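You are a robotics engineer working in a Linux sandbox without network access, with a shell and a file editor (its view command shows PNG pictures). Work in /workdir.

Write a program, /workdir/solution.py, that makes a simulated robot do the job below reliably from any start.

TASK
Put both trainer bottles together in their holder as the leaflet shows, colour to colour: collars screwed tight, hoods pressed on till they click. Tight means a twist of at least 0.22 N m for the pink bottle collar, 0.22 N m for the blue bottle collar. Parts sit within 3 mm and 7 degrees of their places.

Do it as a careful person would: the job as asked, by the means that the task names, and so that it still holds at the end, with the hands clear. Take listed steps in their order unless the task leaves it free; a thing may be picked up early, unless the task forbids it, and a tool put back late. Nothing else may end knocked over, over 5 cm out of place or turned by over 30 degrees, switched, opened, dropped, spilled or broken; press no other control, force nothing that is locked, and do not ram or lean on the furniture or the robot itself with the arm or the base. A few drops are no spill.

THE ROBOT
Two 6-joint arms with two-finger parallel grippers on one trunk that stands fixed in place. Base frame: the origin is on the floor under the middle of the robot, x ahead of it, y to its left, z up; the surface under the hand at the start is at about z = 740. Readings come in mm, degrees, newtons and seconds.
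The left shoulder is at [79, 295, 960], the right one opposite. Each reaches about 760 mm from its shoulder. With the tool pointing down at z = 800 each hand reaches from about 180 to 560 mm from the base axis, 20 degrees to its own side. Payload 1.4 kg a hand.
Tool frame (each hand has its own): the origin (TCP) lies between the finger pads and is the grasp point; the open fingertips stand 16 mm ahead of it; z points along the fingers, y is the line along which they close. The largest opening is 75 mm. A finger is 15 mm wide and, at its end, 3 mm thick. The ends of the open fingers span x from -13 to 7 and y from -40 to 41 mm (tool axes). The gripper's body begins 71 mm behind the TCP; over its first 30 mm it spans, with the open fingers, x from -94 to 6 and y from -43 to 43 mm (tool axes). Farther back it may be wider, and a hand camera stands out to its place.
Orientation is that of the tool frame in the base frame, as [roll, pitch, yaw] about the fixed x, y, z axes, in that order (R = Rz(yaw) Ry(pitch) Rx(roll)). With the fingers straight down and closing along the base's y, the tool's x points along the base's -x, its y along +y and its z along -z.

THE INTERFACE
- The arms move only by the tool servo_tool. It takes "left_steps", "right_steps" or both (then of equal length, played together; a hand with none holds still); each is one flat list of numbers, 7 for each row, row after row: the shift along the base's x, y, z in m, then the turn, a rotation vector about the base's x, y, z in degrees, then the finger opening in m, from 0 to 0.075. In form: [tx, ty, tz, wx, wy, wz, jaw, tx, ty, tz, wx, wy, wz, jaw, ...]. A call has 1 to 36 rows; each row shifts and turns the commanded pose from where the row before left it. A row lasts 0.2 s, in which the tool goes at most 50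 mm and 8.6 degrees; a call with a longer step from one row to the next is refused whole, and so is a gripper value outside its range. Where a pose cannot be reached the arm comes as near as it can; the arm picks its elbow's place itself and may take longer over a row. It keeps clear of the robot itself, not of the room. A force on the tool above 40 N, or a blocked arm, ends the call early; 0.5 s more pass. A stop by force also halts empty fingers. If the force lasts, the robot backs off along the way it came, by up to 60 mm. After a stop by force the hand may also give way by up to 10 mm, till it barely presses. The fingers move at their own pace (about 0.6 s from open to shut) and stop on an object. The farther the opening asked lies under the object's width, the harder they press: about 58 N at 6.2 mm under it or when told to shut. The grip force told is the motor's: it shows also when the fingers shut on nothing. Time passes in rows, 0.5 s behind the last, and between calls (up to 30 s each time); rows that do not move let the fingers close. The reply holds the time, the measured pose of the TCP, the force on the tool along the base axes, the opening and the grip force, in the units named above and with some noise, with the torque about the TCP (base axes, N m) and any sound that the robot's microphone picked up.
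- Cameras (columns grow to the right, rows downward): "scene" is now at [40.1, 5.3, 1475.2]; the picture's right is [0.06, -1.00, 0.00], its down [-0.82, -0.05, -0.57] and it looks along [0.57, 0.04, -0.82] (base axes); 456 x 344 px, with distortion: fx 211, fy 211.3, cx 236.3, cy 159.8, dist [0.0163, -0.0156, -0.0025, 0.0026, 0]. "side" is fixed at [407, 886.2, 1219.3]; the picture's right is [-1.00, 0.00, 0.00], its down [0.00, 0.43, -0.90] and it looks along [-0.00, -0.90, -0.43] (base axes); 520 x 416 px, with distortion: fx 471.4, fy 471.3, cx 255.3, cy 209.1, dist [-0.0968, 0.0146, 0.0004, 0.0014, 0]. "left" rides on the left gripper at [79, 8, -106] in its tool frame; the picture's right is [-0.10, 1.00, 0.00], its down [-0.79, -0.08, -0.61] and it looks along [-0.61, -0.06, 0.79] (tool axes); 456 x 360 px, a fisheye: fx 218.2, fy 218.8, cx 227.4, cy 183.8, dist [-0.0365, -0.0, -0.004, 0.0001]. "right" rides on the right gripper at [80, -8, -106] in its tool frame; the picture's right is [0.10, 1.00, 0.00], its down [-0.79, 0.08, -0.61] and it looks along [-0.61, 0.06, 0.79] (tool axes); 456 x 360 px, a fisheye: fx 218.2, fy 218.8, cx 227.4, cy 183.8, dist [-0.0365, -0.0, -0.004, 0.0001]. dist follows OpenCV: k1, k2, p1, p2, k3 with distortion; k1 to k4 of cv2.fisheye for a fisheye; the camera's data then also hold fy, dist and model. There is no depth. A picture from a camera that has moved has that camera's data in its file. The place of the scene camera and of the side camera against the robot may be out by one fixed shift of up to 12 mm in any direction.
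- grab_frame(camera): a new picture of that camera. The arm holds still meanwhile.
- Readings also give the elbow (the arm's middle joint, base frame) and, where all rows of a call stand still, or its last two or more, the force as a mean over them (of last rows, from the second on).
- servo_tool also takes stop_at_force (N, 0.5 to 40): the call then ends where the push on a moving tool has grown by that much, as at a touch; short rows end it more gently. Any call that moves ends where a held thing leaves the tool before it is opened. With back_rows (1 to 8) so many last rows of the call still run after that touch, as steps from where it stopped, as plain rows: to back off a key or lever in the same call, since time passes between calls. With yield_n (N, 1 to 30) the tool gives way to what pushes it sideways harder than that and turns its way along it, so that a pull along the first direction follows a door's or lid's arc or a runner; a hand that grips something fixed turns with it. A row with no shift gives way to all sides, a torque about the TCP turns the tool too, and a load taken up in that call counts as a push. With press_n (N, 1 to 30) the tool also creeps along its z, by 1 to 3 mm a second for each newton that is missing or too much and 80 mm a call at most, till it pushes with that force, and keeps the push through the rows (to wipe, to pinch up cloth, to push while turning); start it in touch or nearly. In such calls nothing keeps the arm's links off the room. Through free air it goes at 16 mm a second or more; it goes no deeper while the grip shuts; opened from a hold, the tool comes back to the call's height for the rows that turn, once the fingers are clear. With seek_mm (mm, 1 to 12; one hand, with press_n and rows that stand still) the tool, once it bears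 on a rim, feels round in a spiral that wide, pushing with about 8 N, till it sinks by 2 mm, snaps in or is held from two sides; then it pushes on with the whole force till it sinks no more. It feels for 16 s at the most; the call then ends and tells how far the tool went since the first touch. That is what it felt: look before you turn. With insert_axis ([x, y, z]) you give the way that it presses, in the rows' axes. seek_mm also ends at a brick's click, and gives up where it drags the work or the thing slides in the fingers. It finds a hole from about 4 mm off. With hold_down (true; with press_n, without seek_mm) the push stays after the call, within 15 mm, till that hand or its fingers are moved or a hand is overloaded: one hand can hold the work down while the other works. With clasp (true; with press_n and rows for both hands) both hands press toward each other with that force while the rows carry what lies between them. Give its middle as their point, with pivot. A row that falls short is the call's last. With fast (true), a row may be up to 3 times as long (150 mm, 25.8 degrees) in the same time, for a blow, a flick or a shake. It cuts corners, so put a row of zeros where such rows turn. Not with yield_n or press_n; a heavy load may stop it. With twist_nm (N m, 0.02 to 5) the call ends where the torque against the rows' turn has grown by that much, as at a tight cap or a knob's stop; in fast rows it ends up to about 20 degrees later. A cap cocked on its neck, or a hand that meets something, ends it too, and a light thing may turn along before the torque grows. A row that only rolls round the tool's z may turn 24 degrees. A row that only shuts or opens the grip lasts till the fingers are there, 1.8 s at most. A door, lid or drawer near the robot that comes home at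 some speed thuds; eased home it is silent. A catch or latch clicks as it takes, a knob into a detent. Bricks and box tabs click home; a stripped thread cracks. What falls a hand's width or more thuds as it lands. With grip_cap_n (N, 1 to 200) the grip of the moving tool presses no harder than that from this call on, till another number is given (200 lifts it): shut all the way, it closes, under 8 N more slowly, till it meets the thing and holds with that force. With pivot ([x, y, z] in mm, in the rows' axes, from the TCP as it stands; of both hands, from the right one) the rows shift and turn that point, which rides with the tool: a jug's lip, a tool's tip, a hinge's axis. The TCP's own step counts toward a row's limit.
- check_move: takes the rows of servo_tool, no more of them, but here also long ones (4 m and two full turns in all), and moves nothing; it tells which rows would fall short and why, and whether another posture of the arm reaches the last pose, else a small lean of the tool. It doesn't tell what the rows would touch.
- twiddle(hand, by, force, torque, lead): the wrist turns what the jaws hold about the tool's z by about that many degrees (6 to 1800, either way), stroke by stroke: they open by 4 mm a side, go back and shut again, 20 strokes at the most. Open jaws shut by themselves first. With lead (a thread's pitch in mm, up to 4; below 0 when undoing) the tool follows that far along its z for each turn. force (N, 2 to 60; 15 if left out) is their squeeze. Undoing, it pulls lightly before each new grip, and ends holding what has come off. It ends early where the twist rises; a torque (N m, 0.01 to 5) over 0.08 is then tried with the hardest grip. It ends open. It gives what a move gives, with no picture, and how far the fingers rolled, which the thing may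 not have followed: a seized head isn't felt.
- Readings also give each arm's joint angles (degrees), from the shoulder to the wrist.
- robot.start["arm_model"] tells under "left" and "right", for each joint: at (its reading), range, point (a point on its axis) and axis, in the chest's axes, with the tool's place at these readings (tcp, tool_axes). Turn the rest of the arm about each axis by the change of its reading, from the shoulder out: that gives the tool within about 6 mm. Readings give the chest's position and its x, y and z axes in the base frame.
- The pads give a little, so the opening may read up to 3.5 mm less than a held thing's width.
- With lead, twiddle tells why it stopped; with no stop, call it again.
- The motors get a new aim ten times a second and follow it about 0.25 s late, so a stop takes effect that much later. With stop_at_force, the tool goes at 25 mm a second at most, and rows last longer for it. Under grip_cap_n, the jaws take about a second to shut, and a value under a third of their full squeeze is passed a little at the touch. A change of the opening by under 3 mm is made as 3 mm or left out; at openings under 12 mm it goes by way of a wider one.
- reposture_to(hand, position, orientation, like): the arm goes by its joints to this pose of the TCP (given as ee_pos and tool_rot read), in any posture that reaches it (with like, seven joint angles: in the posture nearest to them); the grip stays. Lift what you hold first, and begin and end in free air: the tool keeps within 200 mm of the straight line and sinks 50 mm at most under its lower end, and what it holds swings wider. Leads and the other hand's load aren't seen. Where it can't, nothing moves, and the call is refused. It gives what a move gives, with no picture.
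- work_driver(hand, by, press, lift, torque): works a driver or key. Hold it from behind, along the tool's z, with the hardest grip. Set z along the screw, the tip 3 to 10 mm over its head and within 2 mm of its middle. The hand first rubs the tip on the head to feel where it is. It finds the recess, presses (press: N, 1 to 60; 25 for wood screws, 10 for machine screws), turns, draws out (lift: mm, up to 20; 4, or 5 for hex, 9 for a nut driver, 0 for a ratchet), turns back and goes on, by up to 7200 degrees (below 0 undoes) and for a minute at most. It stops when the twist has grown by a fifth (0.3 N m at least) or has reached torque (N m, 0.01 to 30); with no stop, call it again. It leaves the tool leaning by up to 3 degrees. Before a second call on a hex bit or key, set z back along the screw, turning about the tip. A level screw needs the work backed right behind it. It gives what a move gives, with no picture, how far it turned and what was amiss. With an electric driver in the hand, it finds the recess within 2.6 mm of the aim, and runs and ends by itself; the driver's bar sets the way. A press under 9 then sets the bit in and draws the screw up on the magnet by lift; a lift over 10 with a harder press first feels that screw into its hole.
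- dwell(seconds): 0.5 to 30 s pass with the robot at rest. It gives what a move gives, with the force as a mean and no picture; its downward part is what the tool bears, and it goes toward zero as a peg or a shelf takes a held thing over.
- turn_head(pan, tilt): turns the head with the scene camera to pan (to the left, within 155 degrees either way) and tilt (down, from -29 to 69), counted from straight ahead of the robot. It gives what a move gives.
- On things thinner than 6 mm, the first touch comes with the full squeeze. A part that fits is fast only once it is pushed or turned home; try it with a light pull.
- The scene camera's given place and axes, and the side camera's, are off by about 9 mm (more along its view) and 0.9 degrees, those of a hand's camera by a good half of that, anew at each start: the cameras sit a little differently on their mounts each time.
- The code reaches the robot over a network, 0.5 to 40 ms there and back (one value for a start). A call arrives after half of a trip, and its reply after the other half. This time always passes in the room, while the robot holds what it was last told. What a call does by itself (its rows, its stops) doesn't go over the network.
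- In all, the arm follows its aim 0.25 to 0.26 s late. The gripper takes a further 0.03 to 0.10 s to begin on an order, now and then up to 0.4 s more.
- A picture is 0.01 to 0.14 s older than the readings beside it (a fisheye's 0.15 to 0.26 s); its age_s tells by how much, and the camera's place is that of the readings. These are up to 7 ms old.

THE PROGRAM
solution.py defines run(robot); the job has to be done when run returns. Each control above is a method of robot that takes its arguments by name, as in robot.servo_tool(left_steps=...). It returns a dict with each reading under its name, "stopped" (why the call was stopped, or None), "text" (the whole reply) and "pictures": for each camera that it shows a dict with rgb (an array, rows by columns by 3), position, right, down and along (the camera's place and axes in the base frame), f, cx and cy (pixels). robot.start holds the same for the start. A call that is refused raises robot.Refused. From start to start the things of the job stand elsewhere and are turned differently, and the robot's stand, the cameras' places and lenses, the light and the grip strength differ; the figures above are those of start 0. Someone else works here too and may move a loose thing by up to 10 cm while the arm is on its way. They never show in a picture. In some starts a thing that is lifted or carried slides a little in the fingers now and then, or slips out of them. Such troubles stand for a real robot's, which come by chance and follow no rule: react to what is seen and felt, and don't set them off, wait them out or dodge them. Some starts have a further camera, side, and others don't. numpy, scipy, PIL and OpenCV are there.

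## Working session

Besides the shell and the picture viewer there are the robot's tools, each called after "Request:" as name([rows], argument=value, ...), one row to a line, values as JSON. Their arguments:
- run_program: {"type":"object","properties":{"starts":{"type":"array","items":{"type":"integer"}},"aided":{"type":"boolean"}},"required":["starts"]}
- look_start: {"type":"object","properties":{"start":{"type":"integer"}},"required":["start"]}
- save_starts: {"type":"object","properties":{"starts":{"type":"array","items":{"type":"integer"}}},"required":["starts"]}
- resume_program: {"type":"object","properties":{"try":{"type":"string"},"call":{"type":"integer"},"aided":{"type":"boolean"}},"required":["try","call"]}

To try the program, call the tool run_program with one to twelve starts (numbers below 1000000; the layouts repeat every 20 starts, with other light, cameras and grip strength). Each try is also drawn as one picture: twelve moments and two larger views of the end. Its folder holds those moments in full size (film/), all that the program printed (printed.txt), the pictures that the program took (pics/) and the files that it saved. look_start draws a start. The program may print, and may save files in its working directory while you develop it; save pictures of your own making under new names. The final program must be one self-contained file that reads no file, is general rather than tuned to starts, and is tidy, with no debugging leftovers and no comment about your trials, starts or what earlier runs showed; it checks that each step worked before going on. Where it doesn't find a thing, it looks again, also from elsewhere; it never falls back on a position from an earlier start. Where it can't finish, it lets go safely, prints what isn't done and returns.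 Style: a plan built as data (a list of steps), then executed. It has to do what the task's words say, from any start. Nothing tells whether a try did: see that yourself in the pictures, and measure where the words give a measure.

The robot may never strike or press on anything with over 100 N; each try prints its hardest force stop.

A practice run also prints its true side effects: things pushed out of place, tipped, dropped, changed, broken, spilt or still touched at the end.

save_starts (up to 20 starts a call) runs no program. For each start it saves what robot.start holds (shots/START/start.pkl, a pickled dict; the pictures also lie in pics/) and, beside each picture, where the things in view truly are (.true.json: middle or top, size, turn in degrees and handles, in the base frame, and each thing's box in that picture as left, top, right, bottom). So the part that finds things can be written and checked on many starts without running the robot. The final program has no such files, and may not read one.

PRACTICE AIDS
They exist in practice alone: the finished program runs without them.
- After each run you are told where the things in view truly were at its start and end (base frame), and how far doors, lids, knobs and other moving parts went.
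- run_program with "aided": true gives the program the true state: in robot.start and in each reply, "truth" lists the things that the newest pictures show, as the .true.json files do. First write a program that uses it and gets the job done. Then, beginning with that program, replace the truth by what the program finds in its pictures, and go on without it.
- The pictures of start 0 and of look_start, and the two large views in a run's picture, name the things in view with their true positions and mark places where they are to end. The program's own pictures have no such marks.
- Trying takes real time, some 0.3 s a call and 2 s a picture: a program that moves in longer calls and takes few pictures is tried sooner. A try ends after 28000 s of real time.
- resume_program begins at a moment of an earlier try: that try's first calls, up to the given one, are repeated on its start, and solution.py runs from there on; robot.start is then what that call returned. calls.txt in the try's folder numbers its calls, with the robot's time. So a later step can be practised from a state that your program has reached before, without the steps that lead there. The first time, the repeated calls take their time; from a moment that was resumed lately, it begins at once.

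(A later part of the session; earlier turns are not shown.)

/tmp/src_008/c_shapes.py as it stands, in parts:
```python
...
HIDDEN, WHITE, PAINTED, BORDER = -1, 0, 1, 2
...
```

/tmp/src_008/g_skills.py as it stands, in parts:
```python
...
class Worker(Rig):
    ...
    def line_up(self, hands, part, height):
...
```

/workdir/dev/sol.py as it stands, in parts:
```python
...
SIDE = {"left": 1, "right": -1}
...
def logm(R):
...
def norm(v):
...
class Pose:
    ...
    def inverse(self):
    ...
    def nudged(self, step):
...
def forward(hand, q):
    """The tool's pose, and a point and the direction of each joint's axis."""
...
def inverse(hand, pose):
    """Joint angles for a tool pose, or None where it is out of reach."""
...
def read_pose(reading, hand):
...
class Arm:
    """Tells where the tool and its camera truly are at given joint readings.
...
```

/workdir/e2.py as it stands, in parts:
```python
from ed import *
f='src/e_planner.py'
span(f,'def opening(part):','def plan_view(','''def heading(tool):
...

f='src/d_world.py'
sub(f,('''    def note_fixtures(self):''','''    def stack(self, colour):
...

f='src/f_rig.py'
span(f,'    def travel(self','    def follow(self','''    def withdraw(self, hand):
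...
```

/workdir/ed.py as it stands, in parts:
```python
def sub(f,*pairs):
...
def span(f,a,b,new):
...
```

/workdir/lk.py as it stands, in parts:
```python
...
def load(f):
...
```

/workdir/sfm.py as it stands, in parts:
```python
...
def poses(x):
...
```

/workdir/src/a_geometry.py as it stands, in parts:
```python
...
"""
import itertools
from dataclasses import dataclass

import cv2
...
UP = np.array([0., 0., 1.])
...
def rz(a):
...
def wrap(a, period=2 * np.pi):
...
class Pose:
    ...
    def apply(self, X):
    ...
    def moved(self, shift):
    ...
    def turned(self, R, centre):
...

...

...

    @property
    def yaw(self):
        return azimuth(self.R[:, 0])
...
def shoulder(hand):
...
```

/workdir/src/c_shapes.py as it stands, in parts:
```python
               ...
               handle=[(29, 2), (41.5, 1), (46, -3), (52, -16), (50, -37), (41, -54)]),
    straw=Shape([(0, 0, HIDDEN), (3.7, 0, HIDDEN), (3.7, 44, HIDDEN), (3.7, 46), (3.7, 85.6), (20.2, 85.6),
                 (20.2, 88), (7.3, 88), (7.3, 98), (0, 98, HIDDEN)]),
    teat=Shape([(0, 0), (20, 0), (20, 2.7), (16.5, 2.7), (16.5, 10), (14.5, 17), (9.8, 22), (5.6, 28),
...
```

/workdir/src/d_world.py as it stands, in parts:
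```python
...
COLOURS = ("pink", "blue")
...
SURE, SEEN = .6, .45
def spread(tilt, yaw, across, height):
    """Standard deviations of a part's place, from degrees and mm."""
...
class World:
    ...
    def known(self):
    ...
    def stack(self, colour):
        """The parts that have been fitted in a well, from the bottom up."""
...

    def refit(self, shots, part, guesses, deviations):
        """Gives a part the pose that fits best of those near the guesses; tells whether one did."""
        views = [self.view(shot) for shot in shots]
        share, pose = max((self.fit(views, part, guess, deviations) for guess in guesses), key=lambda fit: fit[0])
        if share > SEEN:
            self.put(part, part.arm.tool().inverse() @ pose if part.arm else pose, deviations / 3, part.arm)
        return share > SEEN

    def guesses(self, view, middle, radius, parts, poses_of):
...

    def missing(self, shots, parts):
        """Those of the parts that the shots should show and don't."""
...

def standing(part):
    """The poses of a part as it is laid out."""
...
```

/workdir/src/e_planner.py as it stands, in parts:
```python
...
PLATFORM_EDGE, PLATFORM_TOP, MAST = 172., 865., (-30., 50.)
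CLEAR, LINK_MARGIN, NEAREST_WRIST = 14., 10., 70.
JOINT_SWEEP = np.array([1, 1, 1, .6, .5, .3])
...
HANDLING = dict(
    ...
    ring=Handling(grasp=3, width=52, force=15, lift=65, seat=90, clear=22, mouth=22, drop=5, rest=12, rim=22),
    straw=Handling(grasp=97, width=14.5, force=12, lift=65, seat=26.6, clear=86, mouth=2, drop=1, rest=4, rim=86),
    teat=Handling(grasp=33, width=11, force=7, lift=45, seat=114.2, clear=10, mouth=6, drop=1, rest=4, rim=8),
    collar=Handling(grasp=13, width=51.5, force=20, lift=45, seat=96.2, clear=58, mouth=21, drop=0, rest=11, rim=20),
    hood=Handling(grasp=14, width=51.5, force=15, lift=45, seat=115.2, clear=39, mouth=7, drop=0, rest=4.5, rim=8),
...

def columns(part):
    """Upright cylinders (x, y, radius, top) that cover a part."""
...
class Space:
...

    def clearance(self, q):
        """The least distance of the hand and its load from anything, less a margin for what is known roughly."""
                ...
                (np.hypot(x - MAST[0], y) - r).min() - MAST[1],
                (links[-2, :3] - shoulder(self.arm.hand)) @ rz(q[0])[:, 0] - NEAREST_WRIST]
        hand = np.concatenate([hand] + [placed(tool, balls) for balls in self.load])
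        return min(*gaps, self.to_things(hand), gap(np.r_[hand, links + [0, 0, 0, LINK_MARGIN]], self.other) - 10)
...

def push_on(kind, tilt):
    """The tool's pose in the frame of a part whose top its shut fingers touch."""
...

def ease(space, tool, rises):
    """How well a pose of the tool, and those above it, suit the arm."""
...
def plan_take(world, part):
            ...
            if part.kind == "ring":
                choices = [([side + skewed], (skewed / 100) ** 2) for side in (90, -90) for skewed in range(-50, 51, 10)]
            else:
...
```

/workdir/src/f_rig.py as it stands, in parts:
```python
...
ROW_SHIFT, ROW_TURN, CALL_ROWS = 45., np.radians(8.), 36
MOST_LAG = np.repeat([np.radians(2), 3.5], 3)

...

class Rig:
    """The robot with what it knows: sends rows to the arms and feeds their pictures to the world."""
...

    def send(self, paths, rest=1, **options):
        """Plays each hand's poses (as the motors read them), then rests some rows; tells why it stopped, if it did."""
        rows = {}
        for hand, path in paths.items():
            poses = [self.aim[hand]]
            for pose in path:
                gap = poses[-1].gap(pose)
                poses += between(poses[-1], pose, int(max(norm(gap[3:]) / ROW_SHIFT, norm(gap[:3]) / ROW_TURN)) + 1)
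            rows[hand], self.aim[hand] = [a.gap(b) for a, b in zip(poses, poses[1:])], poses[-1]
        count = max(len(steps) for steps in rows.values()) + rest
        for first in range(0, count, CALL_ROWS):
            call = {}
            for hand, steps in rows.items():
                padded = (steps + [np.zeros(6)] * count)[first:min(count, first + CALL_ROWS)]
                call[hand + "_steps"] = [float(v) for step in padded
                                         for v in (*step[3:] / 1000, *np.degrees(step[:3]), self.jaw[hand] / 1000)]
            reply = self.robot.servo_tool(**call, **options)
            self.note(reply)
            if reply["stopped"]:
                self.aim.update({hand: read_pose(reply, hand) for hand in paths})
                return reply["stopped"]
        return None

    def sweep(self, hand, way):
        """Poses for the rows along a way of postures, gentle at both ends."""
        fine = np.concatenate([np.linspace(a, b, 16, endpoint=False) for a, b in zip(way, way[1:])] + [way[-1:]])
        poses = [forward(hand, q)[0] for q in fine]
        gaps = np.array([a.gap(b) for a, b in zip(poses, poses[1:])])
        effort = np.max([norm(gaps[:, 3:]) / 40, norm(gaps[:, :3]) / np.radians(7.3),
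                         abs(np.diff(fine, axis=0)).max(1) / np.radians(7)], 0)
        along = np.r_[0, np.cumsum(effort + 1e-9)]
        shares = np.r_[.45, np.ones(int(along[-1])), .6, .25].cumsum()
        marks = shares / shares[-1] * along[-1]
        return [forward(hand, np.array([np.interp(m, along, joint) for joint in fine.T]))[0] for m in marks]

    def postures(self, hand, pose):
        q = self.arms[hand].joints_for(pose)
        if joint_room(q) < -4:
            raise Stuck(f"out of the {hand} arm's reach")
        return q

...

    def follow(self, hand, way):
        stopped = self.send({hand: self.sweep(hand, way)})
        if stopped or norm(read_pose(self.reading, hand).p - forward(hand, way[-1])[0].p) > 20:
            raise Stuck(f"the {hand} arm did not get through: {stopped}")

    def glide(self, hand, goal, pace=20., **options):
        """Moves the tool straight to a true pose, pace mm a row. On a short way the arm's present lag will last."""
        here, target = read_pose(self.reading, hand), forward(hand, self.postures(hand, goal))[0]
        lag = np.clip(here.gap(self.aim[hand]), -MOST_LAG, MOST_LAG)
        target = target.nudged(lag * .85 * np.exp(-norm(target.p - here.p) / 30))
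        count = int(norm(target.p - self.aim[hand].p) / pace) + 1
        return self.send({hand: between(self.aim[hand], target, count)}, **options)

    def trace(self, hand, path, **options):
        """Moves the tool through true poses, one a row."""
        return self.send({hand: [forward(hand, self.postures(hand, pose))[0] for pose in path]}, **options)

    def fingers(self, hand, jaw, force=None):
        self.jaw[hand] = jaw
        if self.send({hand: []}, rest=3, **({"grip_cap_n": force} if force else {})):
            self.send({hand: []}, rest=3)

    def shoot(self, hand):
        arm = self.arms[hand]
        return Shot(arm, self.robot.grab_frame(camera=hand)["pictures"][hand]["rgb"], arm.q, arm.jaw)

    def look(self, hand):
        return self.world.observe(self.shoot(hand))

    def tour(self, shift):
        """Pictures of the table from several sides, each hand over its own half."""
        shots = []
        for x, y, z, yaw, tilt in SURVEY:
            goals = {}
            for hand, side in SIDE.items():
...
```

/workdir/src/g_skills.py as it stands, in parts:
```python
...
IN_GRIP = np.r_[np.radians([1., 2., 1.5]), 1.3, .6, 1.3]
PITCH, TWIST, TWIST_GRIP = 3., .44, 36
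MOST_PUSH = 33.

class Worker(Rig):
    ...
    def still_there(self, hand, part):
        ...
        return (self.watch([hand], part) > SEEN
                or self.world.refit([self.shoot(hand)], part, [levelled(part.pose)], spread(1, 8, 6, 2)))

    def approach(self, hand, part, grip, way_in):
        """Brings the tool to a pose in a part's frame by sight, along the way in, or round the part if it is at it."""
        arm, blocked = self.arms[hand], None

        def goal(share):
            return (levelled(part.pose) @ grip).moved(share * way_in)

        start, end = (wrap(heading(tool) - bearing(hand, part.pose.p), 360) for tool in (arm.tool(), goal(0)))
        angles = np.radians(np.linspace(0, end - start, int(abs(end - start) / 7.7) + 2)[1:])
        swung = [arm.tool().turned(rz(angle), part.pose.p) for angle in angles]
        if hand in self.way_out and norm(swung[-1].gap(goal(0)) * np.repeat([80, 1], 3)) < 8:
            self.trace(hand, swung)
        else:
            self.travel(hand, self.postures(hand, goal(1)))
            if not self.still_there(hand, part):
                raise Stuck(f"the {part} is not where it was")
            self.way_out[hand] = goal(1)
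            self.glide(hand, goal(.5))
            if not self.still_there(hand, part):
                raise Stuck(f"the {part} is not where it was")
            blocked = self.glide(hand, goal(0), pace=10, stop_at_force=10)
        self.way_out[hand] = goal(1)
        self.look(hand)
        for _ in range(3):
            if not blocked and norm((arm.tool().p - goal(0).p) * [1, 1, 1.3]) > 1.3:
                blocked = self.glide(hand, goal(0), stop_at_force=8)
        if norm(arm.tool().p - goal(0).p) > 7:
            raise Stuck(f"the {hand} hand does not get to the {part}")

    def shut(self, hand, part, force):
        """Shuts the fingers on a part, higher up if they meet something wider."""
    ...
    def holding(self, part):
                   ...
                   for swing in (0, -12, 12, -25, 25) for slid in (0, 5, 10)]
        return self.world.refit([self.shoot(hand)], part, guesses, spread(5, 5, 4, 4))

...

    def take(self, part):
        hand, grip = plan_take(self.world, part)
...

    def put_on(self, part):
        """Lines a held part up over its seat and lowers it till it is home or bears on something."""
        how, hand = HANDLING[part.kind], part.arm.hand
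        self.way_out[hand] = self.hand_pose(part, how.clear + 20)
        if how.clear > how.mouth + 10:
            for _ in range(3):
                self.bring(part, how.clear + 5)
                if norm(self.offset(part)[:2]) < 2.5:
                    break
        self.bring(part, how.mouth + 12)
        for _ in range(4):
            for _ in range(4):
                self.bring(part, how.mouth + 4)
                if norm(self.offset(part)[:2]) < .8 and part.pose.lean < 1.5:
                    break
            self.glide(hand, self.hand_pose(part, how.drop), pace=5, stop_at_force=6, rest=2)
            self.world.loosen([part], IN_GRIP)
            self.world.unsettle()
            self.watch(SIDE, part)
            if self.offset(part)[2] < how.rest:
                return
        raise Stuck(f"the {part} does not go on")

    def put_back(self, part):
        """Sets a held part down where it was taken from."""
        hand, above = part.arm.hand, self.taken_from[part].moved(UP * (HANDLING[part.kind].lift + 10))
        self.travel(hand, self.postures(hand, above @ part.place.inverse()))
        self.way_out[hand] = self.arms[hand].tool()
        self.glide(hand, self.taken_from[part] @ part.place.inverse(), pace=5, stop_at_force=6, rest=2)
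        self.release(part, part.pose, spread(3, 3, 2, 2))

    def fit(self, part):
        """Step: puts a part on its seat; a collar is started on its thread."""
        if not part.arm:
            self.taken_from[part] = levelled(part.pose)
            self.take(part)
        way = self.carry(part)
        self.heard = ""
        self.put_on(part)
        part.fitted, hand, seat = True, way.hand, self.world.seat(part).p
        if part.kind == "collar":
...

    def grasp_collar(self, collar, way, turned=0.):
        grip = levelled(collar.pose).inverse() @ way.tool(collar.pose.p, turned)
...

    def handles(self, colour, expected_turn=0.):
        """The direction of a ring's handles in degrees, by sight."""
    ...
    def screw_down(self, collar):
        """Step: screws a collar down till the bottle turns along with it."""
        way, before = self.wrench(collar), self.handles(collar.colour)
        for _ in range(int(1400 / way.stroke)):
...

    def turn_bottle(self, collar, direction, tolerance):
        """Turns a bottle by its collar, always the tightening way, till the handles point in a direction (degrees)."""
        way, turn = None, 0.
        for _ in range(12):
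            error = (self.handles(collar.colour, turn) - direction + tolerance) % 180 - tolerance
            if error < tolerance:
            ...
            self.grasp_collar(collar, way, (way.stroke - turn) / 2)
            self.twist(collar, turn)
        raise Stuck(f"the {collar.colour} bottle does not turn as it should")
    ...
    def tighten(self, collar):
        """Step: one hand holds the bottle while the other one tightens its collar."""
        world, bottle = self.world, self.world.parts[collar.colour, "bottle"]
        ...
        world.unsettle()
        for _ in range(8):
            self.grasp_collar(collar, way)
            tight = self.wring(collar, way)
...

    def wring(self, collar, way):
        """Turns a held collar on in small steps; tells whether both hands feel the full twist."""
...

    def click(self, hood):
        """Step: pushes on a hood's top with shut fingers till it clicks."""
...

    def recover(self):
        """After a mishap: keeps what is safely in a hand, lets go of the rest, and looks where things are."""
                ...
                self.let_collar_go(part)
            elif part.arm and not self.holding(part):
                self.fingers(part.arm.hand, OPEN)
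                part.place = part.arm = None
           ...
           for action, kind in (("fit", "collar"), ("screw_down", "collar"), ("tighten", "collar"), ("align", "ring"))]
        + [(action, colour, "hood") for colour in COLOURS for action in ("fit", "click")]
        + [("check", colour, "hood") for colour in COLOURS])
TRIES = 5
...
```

View /workdir/v/a.png

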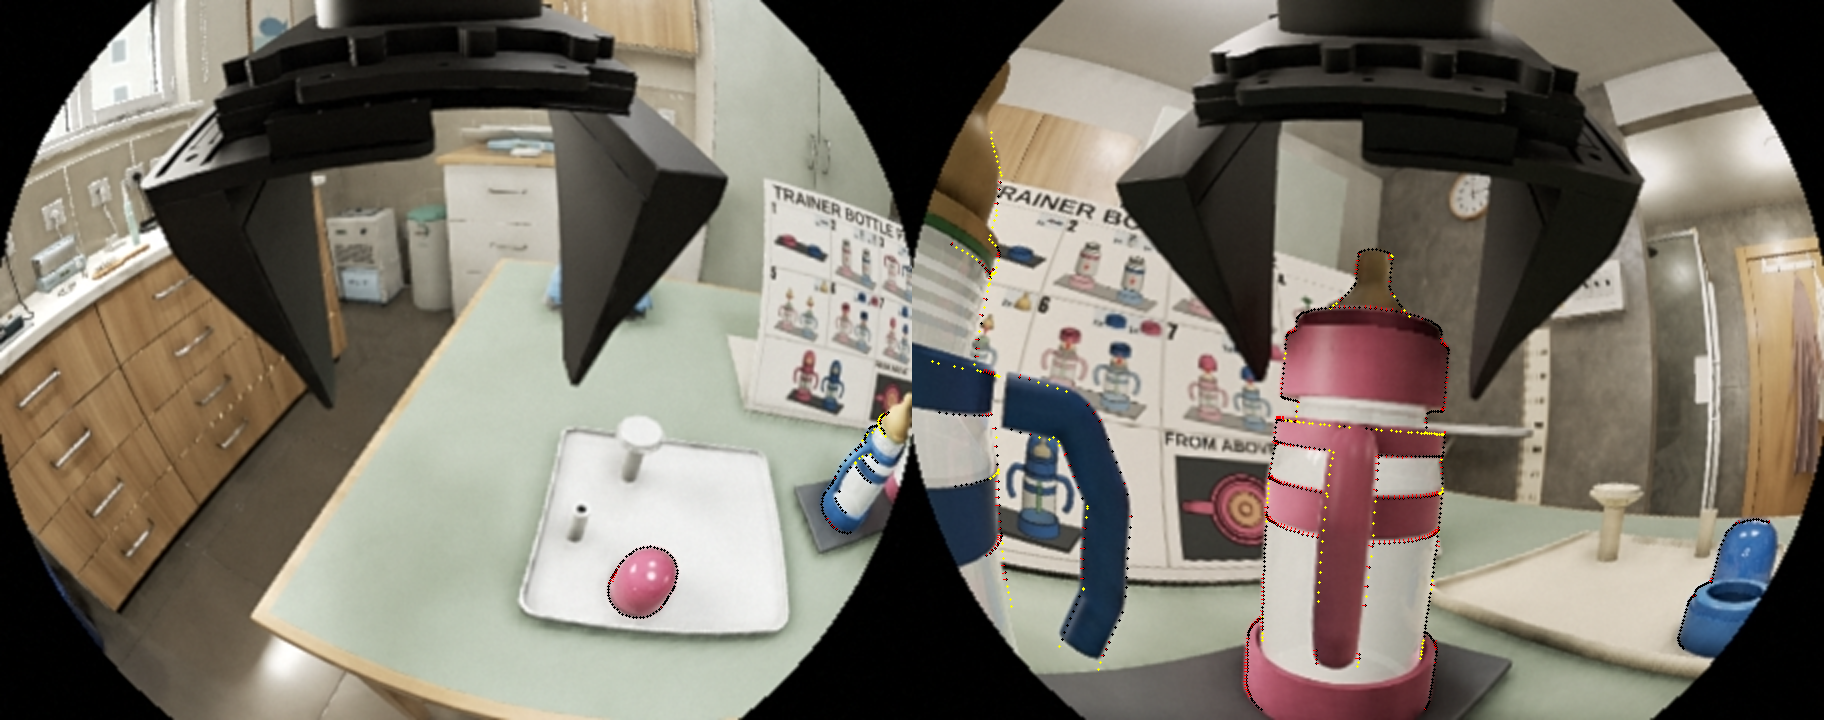

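```bash
cd /workdir; cat > t_K.py <<'E'
from t_play import *
X=[];Y=[];info=[]
for d in ['013_start62','013_start60','013_start69','013_start61','013_start63','013_start70','012_start44','011_start44','010_start44','009_start44']:
    try: st=pickle.load(open(glob.glob(f'/workdir/runs/*{d}*/start.pkl')[0],'rb'))
    except Exception: continue
    prev={}
    for n,name,kw,e in calls(d):
        if name!='servo_tool': continue
        for h in SIDE:
            P=read_pose(e,h); q=inverse(h,P)
            if q is None: prev.pop(h,None); continue
            t,pts,ax=forward(h,q); F=np.array(e[h+'_contact_force']); T=np.array(e[h+'_wrist_torque']); tau=np.cross(ax,t.p-pts)@F/1000+ax@T
            if h in prev and not e['stopped'] and 'out of reach' not in (e.get('text') or '') and not any(k in kw for k in('press_n','yield_n')):
                A,q0,tau0=prev[h]; B=A
                for r in np.reshape(kw.get(h+'_steps',[]),(-1,7)): B=B.nudged(np.r_[np.radians(r[3:6]),r[:3]*1000])
                qa,qb=inverse(h,A),inverse(h,B)
                if qa is not None and qb is not None and norm(B.p-A.p)<15 and norm(logm(B.R@A.R.T))<.15:
                    X.append(tau-tau0); Y.append((q-q0)-(qb-qa)); info.append((d,n,h,F[2]))
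            prev[h]=P,q,tau
X,Y=np.array(X),np.degrees(Y)
for j in range(6):
    for least in ((.15,.3) if j>2 else (1.5,3)):
        k=abs(X[:,j])>least
        if k.sum()>3: c=(X[k,j]@Y[k,j])/(X[k,j]@X[k,j]); print(j,least,k.sum(),'deg/Nm %.3f'%c,'K %.0f'%(57.3/c),'res %.2f'%(Y[k,j]-c*X[k,j]).std())
E
python3 t_K.py; python3 t_calls.py 013_start62 886 900 | cut -c1-250
```

```text
887 r 2 d [ 1.   0.4 -0. ] [-0.   0.1  0.1] jaw 0 {'stop_at_force': 8} -> [546.5 -50.6 936.5] head 31 tilt 34 q [27. 42. 61. 43. -2. -3.] F [-4.0, -1.4, -0.4] T [0.02, -0.04, 0.01] w 0.0 39.6 
888 r 2 d [ 0.8 -0.2 -0.4] [-0.1  0.1  0.1] jaw 0 {'stop_at_force': 8} -> [548.2 -51.  936.3] head 31 tilt 34 q [27. 42. 60. 43. -2. -3.] F [-3.8, -1.7, -1.4] T [0.0, -0.03, -0.01] w 0.0 39.7 
889 r 3 d [ 0.  0. -3.] [0. 0. 0.] jaw 0 {} -> [547.6 -51.4 934.8] head 31 tilt 34 q [26. 42. 61. 43. -2. -3.] F [0.3, 0.0, 2.2] T [-0.06, 0.03, 0.02] w 0.0 39.7 
890 r 3 d [ 0.  0. -3.] [0. 0. 0.] jaw 0 {} -> [551.  -50.4 934.8] head 31 tilt 35 q [26. 42. 62. 42. -2. -3.] F [1.5, 1.2, 5.3] T [-0.04, 0.01, -0.03] w 0.0 38.7 
891 r 3 d [ 0.  0. -3.] [0. 0. 0.] jaw 0 {} -> [553.6 -49.  934.6] head 31 tilt 36 q [26. 42. 62. 40. -2. -3.] F [1.9, 1.6, 8.5] T [-0.04, 0.03, -0.01] w 0.0 39.0 
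892 r 3 d [ 0.  0. -3.] [0. 0. 0.] jaw 0 {} -> [556.6 -47.  934.6] head 31 tilt 37 q [26. 42. 63. 39. -2. -3.] F [1.8, 1.2, 8.7] T [-0.07, 0.05, 0.0] w 0.0 39.6 
893 r 3 d [ 0.  0. -3.] [0. 0. 0.] jaw 0 {} -> [560.  -45.5 934.3] head 31 tilt 38 q [26. 42. 63. 37. -2. -3.] F [0.9, 1.2, 9.9] T [-0.05, 0.02, -0.03] w 0.0 39.8 
894 r 3 d [ 0.  0. -3.] [0. 0. 0.] jaw 0 {} -> [562.  -44.4 934.1] head 31 tilt 39 q [26. 42. 64. 36. -2. -3.] F [2.1, 0.2, 12.7] T [-0.06, 0.06, -0.02] w 0.0 39.4 
895 r 3 d [ 0.  0. -3.] [0. 0. 0.] jaw 0 {} -> [564.4 -43.2 933.2] head 31 tilt 39 q [26. 42. 64. 35. -2. -3.] F [1.3, 0.8, 10.5] T [-0.07, 0.03, -0.04] w 0.0 39.3 
896 r 3 d [ 0.  0. -3.] [0. 0. 0.] jaw 0 {} -> [555.9 -46.5 918.7] head 31 tilt 37 q [27. 42. 65. 36. -2. -3.] F [-0.4, 0.4, 3.0] T [-0.01, 0.03, -0.01] w 0.0 39.4 
897 r 3 d [ 0.  0. -3.] [0. 0. 0.] jaw 0 {} -> [556.6 -45.8 916.6] head 31 tilt 37 q [27. 42. 66. 35. -2. -3.] F [2.1, 0.9, 3.6] T [-0.01, -0.01, 0.0] w 0.0 39.7 
898 r 3 d [ 0.  0. -3.] [0. 0. 0.] jaw 0 {} -> [557.8 -45.3 914.2] head 31 tilt 37 q [27. 42. 66. 34. -2. -3.] F [4.1, 2.3, 5.1] T [-0.05, 0.04, -0.03] w 0.0 38.8 
899 r 3 d [ 0.  0. -3.] [0. 0. 0.] jaw 0 {} -> [558.3 -44.3 913. ] head 31 tilt 37 q [27. 42. 67. 33. -2. -3.] F [3.0, 1.7, 5.3] T [-0.02, 0.05, -0.03] w 0.0 39.1 
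900 r 3 d [ 0.  0. -3.] [0. 0. 0.] jaw 0 {} -> [559.  -43.6 911.2] head 31 tilt 38 q [27. 42. 67. 33. -2. -3.] F [2.4, 2.4, 6.4] T [-0.08, 0.06, 0.02] w 0.0 39.2 Traceback (most recent call last):
  File "/workdir/t_K.py", line 7, in <module>
    for n,name,kw,e in calls(d):
                       ~~~~~^^^
  File "/workdir/t_calls.py", line 5, in calls
    f=open(glob.glob(f'/workdir/runs/*{d}*/calls.pkl')[0],'rb')
           ~~~~~~~~~~~~~~~~~~~~~~~~~~~~~~~~~~~~~~~~~~~^^^
IndexError: list index out of range
```

```bash
cd /workdir; ls runs/01[0-2]_start44 runs/009_start44 | tr '\n' ' '; sed -i "s/^    prev={}/    prev={}\n    if not glob.glob(f'\/workdir\/runs\/*{d}*\/calls.pkl'): continue/" t_K.py; python3 t_K.py; for r in 009 010 011 012; do grep -B7 -A2 -i "snap" runs/${r}_start44/out.txt | cut -c1-200 | head -24; done
```

```text
runs/009_start44: calls.txt film film.png pics printed.txt solution.py start.pkl  runs/010_start44: calls.pkl calls.txt film film.png looks.pkl out.txt pics printed.txt solution.py start.pkl  runs/011_start44: calls.pkl calls.txt film film.png looks.pkl out.txt pics printed.txt solution.py start.pkl  runs/012_start44: calls.pkl calls.txt film film.png looks.pkl out.txt pics printed.txt solution.py start.pkl state_align_ring.pkl state_click_hood.pkl state_fit_hood.pkl state_tighten_collar.pkl 0 1.5 15 deg/Nm -0.003 K -22683 res 0.06
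1 1.5 52 deg/Nm 0.098 K 582 res 0.21
1 3 12 deg/Nm 0.116 K 496 res 0.19
2 1.5 113 deg/Nm 0.026 K 2169 res 0.53
2 3 10 deg/Nm 0.104 K 551 res 0.48
3 0.15 967 deg/Nm 0.059 K 968 res 0.36
3 0.3 499 deg/Nm 0.054 K 1068 res 0.44
4 0.15 454 deg/Nm 0.040 K 1436 res 0.19
4 0.3 70 deg/Nm 0.009 K 6585 res 0.26
5 0.15 70 deg/Nm 0.873 K 66 res 0.60
5 0.3 22 deg/Nm 0.790 K 72 res 0.75
   sent n599 z 946.0 lag [ 2.3 -0.7  0.7] [ 0.  -0.1  0. ] F [-0.7, 1.2, 0.0] T [0.03, 0.02, -0.02] w 25.4 g 0.1
  look 600 l pwe9 pbo8 pri9 pco7 pho10 bwe9 bbo7 bri6 bst0 bte10 bco8 
   sent n601 z 929.5 lag [1.1 0.1 0.9] [-0.  -0.2 -0.1] F [-1.4, 0.8, 2.6] T [-0.02, 0.02, -0.02] w 5.0 g 0.9
  look 602 l pwe8 pbo8 pri9 pco7 pho10 bwe9 bbo7 bri6 bst0 bte10 bco9 
   sent n603 z 929.5 lag [1.5 0.8 1.4] [ 0.1 -0.4 -0. ] F [0.0, 0.3, 2.0] T [0.02, -0.02, 0.01] w 0.0 g 20.0
   sent n604 z 928.8 lag [ 1.5  0.1 -0.9] [ 0.  -0.3 -0.1] F [0.7, -0.8, 4.9] T [0.04, -0.01, 0.01] w 0.0 g 20.0
   sent n605 z 928.1 lag [ 0.9  0.3 -3.2] [ 0.1 -0.4 -0.2] F [-0.9, 0.1, 15.2] T [0.08, -0.03, -0.01] w 0.0 g 19.8
   HEARD 606 snap
   sent n606 z 926.7 lag [ 1.7  0.5 -4.8] [ 0.2 -0.4 -0.2] F [0.0, -1.4, 17.7] T [0.08, 0.0, 0.01] w 0.0 g 19.7
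   sent n607 z 957.2 lag [2.  1.6 1.6] [ 0.1 -0.3  0.2] F [0.9, -0.1, -1.3] T [-0.01, -0.02, -0.02] w 0.0 g 19.9grep: runs/009_start44/out.txt: No such file or directory
```

```bash
cd /workdir; cp -r src /tmp/src_013; cat > e3.py <<'E'
from ed import *
sub('src/a_geometry.py',
('''    @property
    def yaw(self):''','''    def apart(self, other):
        """How far two poses differ, a turn counting as the way of a point 80 mm out."""
        return norm(self.gap(other) * np.repeat([80, 1], 3))

    @property
    def yaw(self):'''),
('import itertools\nfrom dataclasses','import itertools\nfrom contextlib import suppress\nfrom dataclasses'))
sub('src/c_shapes.py',
('''(3.7, 46), (3.7, 85.6), (20.2, 85.6),
                 (20.2, 88), (7.3, 88), (7.3, 98), (0, 98, HIDDEN)]),''','''(3.7, 46), (3.7, 80.6), (16.3, 80.6),
                 (16.3, 85.6), (20.2, 85.6), (20.2, 87.7), (7.3, 87.7), (7.3, 98), (0, 98, HIDDEN)]),'''))
sub('src/e_planner.py',
('for side in (90, -90) for skewed','for side in (0, 180) for skewed'),
('CLEAR, LINK_MARGIN, NEAREST_WRIST = 14., 10., 70.','CLEAR, LINK_MARGIN, NEAREST_WRIST, OWN_ARM = 14., 10., 70., 53.'),
('clear=86, mouth=2, drop=1, rest=4, rim=86','clear=86, mouth=6, drop=0, rest=3, rim=86'),
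('clear=58, mouth=21, drop=0, rest=11','clear=58, mouth=21, drop=4, rest=11'),
('''def columns(part):''','''def gap_to_line(balls, a, b):
    along = np.clip((balls[:, :3] - a) @ (b - a) / norm(b - a) ** 2, 0, 1)
    return (norm(balls[:, :3] - a - along[:, None] * (b - a)) - balls[:, 3]).min()


def columns(part):'''),
('''                (links[-2, :3] - shoulder(self.arm.hand)) @ rz(q[0])[:, 0] - NEAREST_WRIST]
''','''                (links[-2, :3] - shoulder(self.arm.hand)) @ rz(q[0])[:, 0] - NEAREST_WRIST,
                self.to_own_arm(q)]
'''),
('''    def clearance(self, q):''','''    def to_own_arm(self, q):
        tool, points, _ = forward(self.arm.hand, q)
        return gap_to_line(placed(tool, self.body), points[1], points[2]) - OWN_ARM

    def clearance(self, q):'''))
span('src/e_planner.py','def push_on','def ease','')
f='src/f_rig.py'
sub(f,('MOST_LAG = np.repeat([np.radians(2), 3.5], 3)','''MOST_LAG = np.repeat([np.radians(2.5), 5.], 3)
COMPLIANCE = 1 / np.array([600., 600., 350., 22., 22., 22.])'''),
('''class Rig:''','''def torques(hand, q):
    """N m on the joints for each newton that pushes the fingers upward."""
    tool, points, axes = forward(hand, q)
    return np.cross(axes, tool.apply(PINCH) - points)[:, 2] / 1000


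class Rig:'''))
span(f,'    def send(','    def sweep','''    def send(self, paths, rest=1, **options):
        """Plays each hand's poses (as the motors read them), then rests some rows; tells why it stopped, if it did."""
        lines = {hand: [self.aim[hand]] for hand in paths}
        for hand, line in lines.items():
            for pose in paths[hand]:
                gap = line[-1].gap(pose)
                line += between(line[-1], pose, int(max(norm(gap[3:]) / ROW_SHIFT, norm(gap[:3]) / ROW_TURN)) + 1)
        count = max(len(line) for line in lines.values()) - 1 + rest
        for first in range(0, count, CALL_ROWS):
            last = min(count, first + CALL_ROWS)
            stretches = {hand: (line + line[-1:] * count)[first:last + 1] for hand, line in lines.items()}
            reply = self.robot.servo_tool(**{hand + "_steps": self.rows(hand, stretches[hand]) for hand in paths},
                                          **options)
            self.note(reply)
            for hand, stretch in stretches.items():
                self.aim[hand] = self.reached(hand, stretch) if reply["stopped"] else stretch[-1]
            if reply["stopped"]:
                return reply["stopped"]
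            if "out of reach" in reply["text"] and [hand for hand in paths if self.astray(hand)]:
                return "out of reach"
        return None

    def rows(self, hand, poses):
        steps = [a.gap(b) for a, b in zip(poses, poses[1:])]
        return np.round([[*step[3:] / 1000, *np.degrees(step[:3]), self.jaw[hand] / 1000] for step in steps],
                        7).ravel().tolist()

    def reached(self, hand, poses):
        """A stop leaves the command on the rows' line, as far along as the tool got."""
        here = read_pose(self.reading, hand)
        return min(poses[:1] + [p for a, b in zip(poses, poses[1:]) for p in between(a, b, 8)], key=here.apart)

    def astray(self, hand):
        """Tells whether a free hand is farther from its aim than it can lag; if so, the aim is taken from the hand."""
        here = read_pose(self.reading, hand)
        lost = here.apart(self.aim[hand]) > 13
        if lost:
            self.aim[hand] = here
        return lost

''')
span(f,'    def follow(','    def fingers','''    def follow(self, hand, way):
        stopped = self.send({hand: self.sweep(hand, way)})
        self.astray(hand)
        if stopped or norm(read_pose(self.reading, hand).p - forward(hand, way[-1])[0].p) > 25:
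            raise Stuck(f"the {hand} arm did not get through: {stopped}")

    def glide(self, hand, *goals, pace=20., **options):
        """Moves the tool straight through true poses, pace mm a row, allowing for the arm's present lag."""
        line = [self.aim[hand]]
        lag = .85 * np.clip(read_pose(self.reading, hand).gap(line[0]), -MOST_LAG, MOST_LAG)
        for goal in goals:
            target = forward(hand, self.postures(hand, goal))[0].nudged(lag)
            line += between(line[-1], target, int(norm(target.p - line[-1].p) / pace) + 1)
        return self.send({hand: line[1:]}, **options)

    def sink(self, hand, goal):
        """Lowers the tool to a pose in short stages, till it is there or has twice been held up."""
        arm, stalls = self.arms[hand], 0
        while stalls < 2 and (above := arm.tool().p[2] - goal.p[2]) > 1.5:
            stage = [goal.moved(UP * height) for height in (above, max(above - 9, 0))]
            self.glide(hand, *stage, pace=3, stop_at_force=6)
            stalls += arm.tool().p[2] - goal.p[2] > above - 2.5

    def trace(self, hand, path, push=0., **options):
        """Moves the tool through true poses, one a row, pushing down with about so many newtons."""
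        postures = [self.postures(hand, pose) for pose in path]
        return self.send({hand: [forward(hand, q - push * COMPLIANCE * torques(hand, q))[0] for q in postures]},
                         **options)

    def relax(self, hand):
        """Takes the strain out of an arm, so that it doesn't spring when the fingers open."""
        self.send({hand: between(self.aim[hand], read_pose(self.reading, hand), 2)})

''')
f='src/g_skills.py'
sub(f,('MOST_PUSH = 33.','TURN_PUSH, PUSH_STEP, MOST_PUSH, PUSH_GRIP = 4., 4., 33., 36\nMISSES = [(0, 0, 0), (0, 0, 0), (1.2, 0, 0), (-.6, 1, 0), (-.6, -1, 0), (0, 0, 0)]'))
span(f,'    def approach(','    def shut','''    def approach(self, hand, part, grip, way_in):
        """Brings the tool to a pose in a part's frame by sight, along the way in, or round the part if it is at it."""
        arm, stops = self.arms[hand], 0

        def goal(share):
            return (levelled(part.pose) @ grip).moved(share * way_in)

        start, end = (wrap(heading(tool) - bearing(hand, part.pose.p), 360) for tool in (arm.tool(), goal(0)))
        angles = np.radians(np.linspace(start - end, 0, int(abs(end - start) / 7.7) + 2))
        swing = [goal(0).turned(rz(angle), part.pose.p).moved(3 * UP) for angle in angles]
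        if hand in self.way_out and arm.tool().apart(swing[0]) < 12:
            self.trace(hand, swing)
        else:
            self.travel(hand, self.postures(hand, goal(1)))
            if not self.still_there(hand, part):
                raise Stuck(f"the {part} is not where it was")
            self.way_out[hand] = goal(1)
            self.glide(hand, goal(.5))
            if not self.still_there(hand, part):
                raise Stuck(f"the {part} is not where it was")
            stops += bool(self.glide(hand, goal(0), pace=10, stop_at_force=10))
        self.way_out[hand] = goal(1)
        self.look(hand)
        for _ in range(3):
            if stops < 2 and norm(arm.tool().p - goal(0).p) > 1.5:
                stops += bool(self.glide(hand, goal(0), stop_at_force=10))
        if norm(arm.tool().p - goal(0).p) > 6:
            raise Stuck(f"the {hand} hand does not get to the {part}")

''')
span(f,'    def put_on(','    def grasp_collar','''    def put_on(self, part):
        """Lines a held part up over its seat and lowers it; where it catches, it is lifted and aimed anew."""
        how, hand = HANDLING[part.kind], part.arm.hand
        self.way_out[hand] = self.hand_pose(part, how.clear + 20)
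        if how.clear > how.mouth + 10:
            self.line_up(part, how.clear + 5, 3)
        self.bring(part, how.mouth + 12)
        for miss in MISSES:
            self.line_up(part, how.mouth + 4, 1.4)
            self.sink(hand, self.hand_pose(part, how.drop).moved(miss))
            self.world.loosen([part], IN_GRIP)
            self.world.unsettle()
            self.watch(SIDE, part)
            if self.offset(part)[2] < how.rest:
                return
        raise Stuck(f"the {part} does not go on")

    def put_back(self, part):
        """Sets a held part down where it was taken from, or else where it is."""
        arm, rise = part.arm, HANDLING[part.kind].lift + 10
        goal = self.taken_from[part] @ part.place.inverse()
        try:
            self.travel(arm.hand, self.postures(arm.hand, goal.moved(UP * rise)))
        except Stuck:
            goal = arm.tool().moved(UP * (self.taken_from[part].p - part.pose.p))
        with suppress(Stuck):
            self.sink(arm.hand, goal)
        self.release(part, part.pose, spread(3, 3, 2, 2))

    def fit(self, part):
        """Step: puts a part on its seat; a collar is started on its thread and a hood is pressed till it clicks."""
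        if not part.arm:
            self.taken_from[part] = levelled(part.pose)
            self.take(part)
        way = self.carry(part)
        self.heard = ""
        self.put_on(part)
        if part.kind == "hood":
            self.press(part)
        part.fitted, hand, seat = True, way.hand, self.world.seat(part).p
        if part.kind == "collar":
            return self.twist(part, way.stroke, TURN_PUSH)
        self.release(part, Pose(part.pose.R, np.r_[part.pose.p[:2], seat[2]]), spread(3, 3, 1.5, 2))
        self.withdraw(hand)
        support, offset = self.watch(SIDE, part), self.offset(part)
        if part.kind != "hood" and (support < SEEN or norm(offset[:2]) > 2.6 or offset[2] > 3.5 or part.pose.lean > 6):
            part.fitted = False
            raise Stuck(f"the {part} does not sit right")

    def press(self, hood):
        """Pushes a held hood down till it clicks. The soft wrist would slide it aside, which each step makes up for."""
        arm, hand = hood.arm, hood.arm.hand
        self.fingers(hand, 0, PUSH_GRIP)
        q = self.postures(hand, self.hand_pose(hood, self.offset(hood)[2]))
        unseen = np.r_[0, arm.x[Arm.SAG], 0] * torques(hand, q)
        step = forward(hand, q)[0].gap(forward(hand, q - PUSH_STEP * (COMPLIANCE * torques(hand, q) + unseen))[0])
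        for _ in range(14):
            push = self.reading[hand + "_contact_force"][2]
            if "snap" in self.heard or push > MOST_PUSH or self.offset(hood)[2] < -6:
                break
            aside = read_pose(self.reading, hand).gap(forward(hand, q - push * unseen)[0]) * [1, 1, 1, 1, 1, 0]
            self.send({hand: between(self.aim[hand], self.aim[hand].nudged(step + .8 * aside), 2)}, rest=2)
        self.relax(hand)
        self.world.unsettle()
        if "snap" not in self.heard:
            raise Stuck(f"the {hood} has not clicked")

    def spiral(self, collar, degrees, pace):
        """The tool's poses for turning a held collar clockwise down its thread."""
        height, axis = self.offset(collar)[2], self.world.seat(collar).p
        start, angles = self.hand_pose(collar, height - 1.5), np.linspace(0, degrees, int(degrees / pace) + 2)
        return [start.turned(rz(-np.radians(a)), axis).moved(-UP * min(PITCH * a / 360, max(height, 0))) for a in angles]

    def let_collar_go(self, collar):
        pose = upright(self.world.seat(collar).p + UP * max(self.offset(collar)[2], 0))
        self.relax(collar.arm.hand)
        self.release(collar, pose, spread(.5, 1, .5, 1.2))
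        self.world.unsettle()

    def twist(self, collar, degrees, push):
        self.trace(collar.arm.hand, self.spiral(collar, degrees, 7.7), push, twist_nm=.3)
        self.let_collar_go(collar)

''')
sub(f,('''    def take(self, part):''','''    def line_up(self, part, height, tolerance):
        for _ in range(3):
            self.bring(part, height)
            if norm(self.offset(part)[:2]) < tolerance and self.offset(part)[2] > height - 3 and part.pose.lean < 2:
                break

    def take(self, part):'''))
span(f,'    def handles(','    def turn_bottle','''    def handles(self, colour):
        """The direction of a ring's handles in degrees, by sight; if they hardly show, the hands draw back."""
        world, ring = self.world, self.world.parts[colour, "ring"]
        guesses = [upright(world.seat(ring).p, degrees) for degrees in range(0, 180, 6)]
        for least in (SURE, SEEN):
            shots = [self.shoot(hand) for hand in SIDE]
            for shot in shots:
                world.observe(shot, [part for part in world.known() if part is not ring])
            if world.refit(shots, ring, guesses, spread(1, 6, 1.5, 1.5), least):
                for shot in shots:
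                    world.observe(shot, [ring])
                return np.degrees(ring.pose.yaw)
            for hand in SIDE:
                self.withdraw(hand)
        raise Stuck(f"the handles of the {ring} don't show")

    def screw_down(self, collar):
        """Step: screws a collar down till the bottle turns along with it."""
        way, before = self.wrench(collar), self.handles(collar.colour)
        for _ in range(int(1400 / way.stroke)):
            self.grasp_collar(collar, way)
            self.twist(collar, way.stroke, TURN_PUSH)
            after = self.handles(collar.colour)
            if (before - after + 15) % 180 - 15 > .7 * way.stroke and self.offset(collar)[2] < 2:
                return
            before = after
        if self.offset(collar)[2] > 2:
            raise Stuck(f"the {collar} does not go down its thread")

''')
sub(f,('way, turn = None, 0.','way = None'),('self.handles(collar.colour, turn)','self.handles(collar.colour)'),('self.twist(collar, turn)','self.twist(collar, turn, 0)'))
span(f,'        for _ in range(8):\n            self.grasp_collar','    def wring','''        firm = 0
        for _ in range(12):
            self.grasp_collar(collar, way)
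            firm = firm + 1 if self.wring(collar, way) else 0
            self.let_collar_go(collar)
            if firm == WRINGS:
                self.fingers(hold.hand, opening(bottle))
                self.withdraw(way.hand)
                return self.withdraw(hold.hand)
        raise Stuck(f"the {collar} does not get tight")

''')
sub(f,('PITCH, TWIST, TWIST_GRIP = 3., .44, 36','PITCH, TWIST, TWIST_GRIP, WRINGS = 3., .44, 36, 2'),
('"""Step: one hand holds the bottle while the other one tightens its collar."""','"""Step: one hand holds the bottle while the other one tightens its collar, till it stays tight."""'))
span(f,'    def click(','    def recover','')
sub(f,('''            elif part.arm and not self.holding(part):
''','''            elif part.arm and not self.squeezing(part.arm.hand, HANDLING[part.kind].width):
'''),
('''[(action, colour, "hood") for colour in COLOURS for action in ("fit", "click")]
        + [("check", colour, "hood") for colour in COLOURS])''','''[(action, colour, "hood") for action in ("fit", "check") for colour in COLOURS])'''),
('return self.world.refit([self.shoot(hand)], part, guesses, spread(5, 5, 4, 4))','''shots = [self.shoot(either) for either in SIDE]
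        return (self.world.refit(shots, part, guesses, spread(5, 5, 4, 4), SURE)
                or self.world.refit(shots, part, guesses[:1], spread(3, 3, 2, 2), SEEN))'''),
('[levelled(part.pose)], spread(1, 8, 6, 2)))','[levelled(part.pose)], spread(1, 8, 6, 2), SEEN))'))
f='src/d_world.py'
sub(f,('''    def refit(self, shots, part, guesses, deviations):
        """Gives a part the pose that fits best of those near the guesses; tells whether one did."""''','''    def refit(self, shots, part, guesses, deviations, least):
        """Gives a part the pose that fits best of those near the guesses, if so much of its outline is there."""'''),
('''        if share > SEEN:
            self.put(part, part.arm''','''        if share > least:
            self.put(part, part.arm'''),('        return share > SEEN\n','        return share > least\n'))
span(f,'    def missing(','def standing','''    def missing(self, shots, parts, least):
        """Those of the parts that the shots should show and don't, neither at their places nor just beside them."""
        seen = [self.observe(shot) for shot in shots]
        return [p for p in parts if p.place is None
                or max((s[p] for s in seen if p in s), default=1) < least
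                and not self.refit(shots, p, [p.pose], spread(8, 10, 4, 3), SURE)]

    def recheck(self, shots):
        """Finds the parts that are no longer where they were; what stands in the holder goes with it."""
        loose = [p for p in self.parts.values() if not p.arm and not p.fitted]
        for part in loose:
            self.loosen([part], spread(1, 4, 4, .5))
        gone = self.missing(shots, loose, SURE)
        self.find(shots, gone, standing, 4)
        if any(self.parts[colour, "well"].place is None for colour in COLOURS):
            return
        for colour in COLOURS:
            for part in self.stack(colour) if self.parts[colour, "well"] in gone else ():
                seat = self.seat(part).p
                self.put(part, Pose(part.pose.R, np.r_[seat[:2], part.pose.p[2]]), spread(1, 10, 2, 1))
        tops = [p for colour in COLOURS for p in self.stack(colour)[-1:] if p.kind not in ("ring", "collar")]
        gone = self.missing(shots, tops, SEEN)
        for part in gone:
            part.fitted = False
        self.find(shots, gone, standing, 4)
        self.note_fixtures()


''')
E
python3 e3.py && python3 build.py && python3 -c "
import sys; sys.path.insert(0,'dev'); import sol"; python3 --version; grep -h "held" runs/013_start{62,64,67,69,71}/out.txt | sed 's/.*look [0-9]* \(.\) .*held \([a-z]*\) \([-0-9.]*\).*/\2 \3/' | awk '$2>=0{n[$1]++; if($2<.6)l[$1]++; if($2<.7)m[$1]++} END{for(k in n)print k,n[k],l[k]+0,m[k]+0}'
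```

```text
Python 3.13.15
straw 73 32 39
ring 102 1 4
teat 34 0 0
hood 21 0 0
bottle 113 9 15
collar 34 0 0
```

```bash
cd /workdir; ls; ls src dev; wc -l src/*; cat build.py; cat t_all.sh
```

```text
build.py
caltest.py
dev
e1.py
e2.py
e3.py
ed.py
errfit.py
errfit2.py
fingfit.py
fitk.py
kin.py
lk.py
pics
runs
sfm.py
shapefit.py
shapefit2.py
shots
show.py
solution.py
src
start0
t_K.py
t_all.sh
t_ar.py
t_ar2.py
t_arm.py
t_body.py
t_calls.py
t_chk.py
t_chk2.py
t_chk3.py
t_col.py
t_col2.py
t_drift.py
t_find.py
t_hd.py
t_hold.py
t_hold2.py
t_hold3.py
t_ins.py
t_k.py
t_lag.py
t_lag2.py
t_leaf.py
t_mock.py
t_moved.py
t_ov.py
t_plan.py
t_play.py
t_res.py
t_scr.py
t_stiff.py
t_stiff2.py
t_sv.py
t_sv2.py
t_two.py
t_wb.py
t_z.py
t_z2.py
t_zoom.py
tl.py
up.py
v
dev:
__pycache__
base.py
calib.py
cam.py
hooks.py
sol.py
tools.py
track.py
x1.py
x2.py
x3.py
x4.py
x5.py
x6.py

src:
a_geometry.py
b_arm.py
c_shapes.py
d_world.py
e_planner.py
f_rig.py
g_skills.py
  189 src/a_geometry.py
  242 src/b_arm.py
  301 src/c_shapes.py
  264 src/d_world.py
  363 src/e_planner.py
  196 src/f_rig.py
  416 src/g_skills.py
 1971 total
import glob,sys
src=''.join(open(f).read() for f in sorted(glob.glob('/workdir/src/[a-z]_*.py'))).rstrip()+'\n'
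open('/workdir/dev/sol.py','w').write(src)
if len(sys.argv)>1 and sys.argv[1]=='final': open('/workdir/solution.py','w').write(src)
elif len(sys.argv)>1: open('/workdir/solution.py','w').write(src+'\n\n'+''.join(open(f).read() for f in sys.argv[1:]))
cd /workdir; rm -rf /tmp/mock; mkdir -p /tmp/mock; export OMP_NUM_THREADS=1 OPENBLAS_NUM_THREADS=1
(seq 0 19 | xargs -P2 -I{} sh -c 'python3 t_mock.py {} > /tmp/mock/{}.txt 2>&1'); for i in $(seq 0 19); do sed 's/np.float64//g;s/array//g' /tmp/mock/$i.txt | grep -v "^Both" | tail -6 | tr '\n' ' ' | cut -c1-400; echo; done
```

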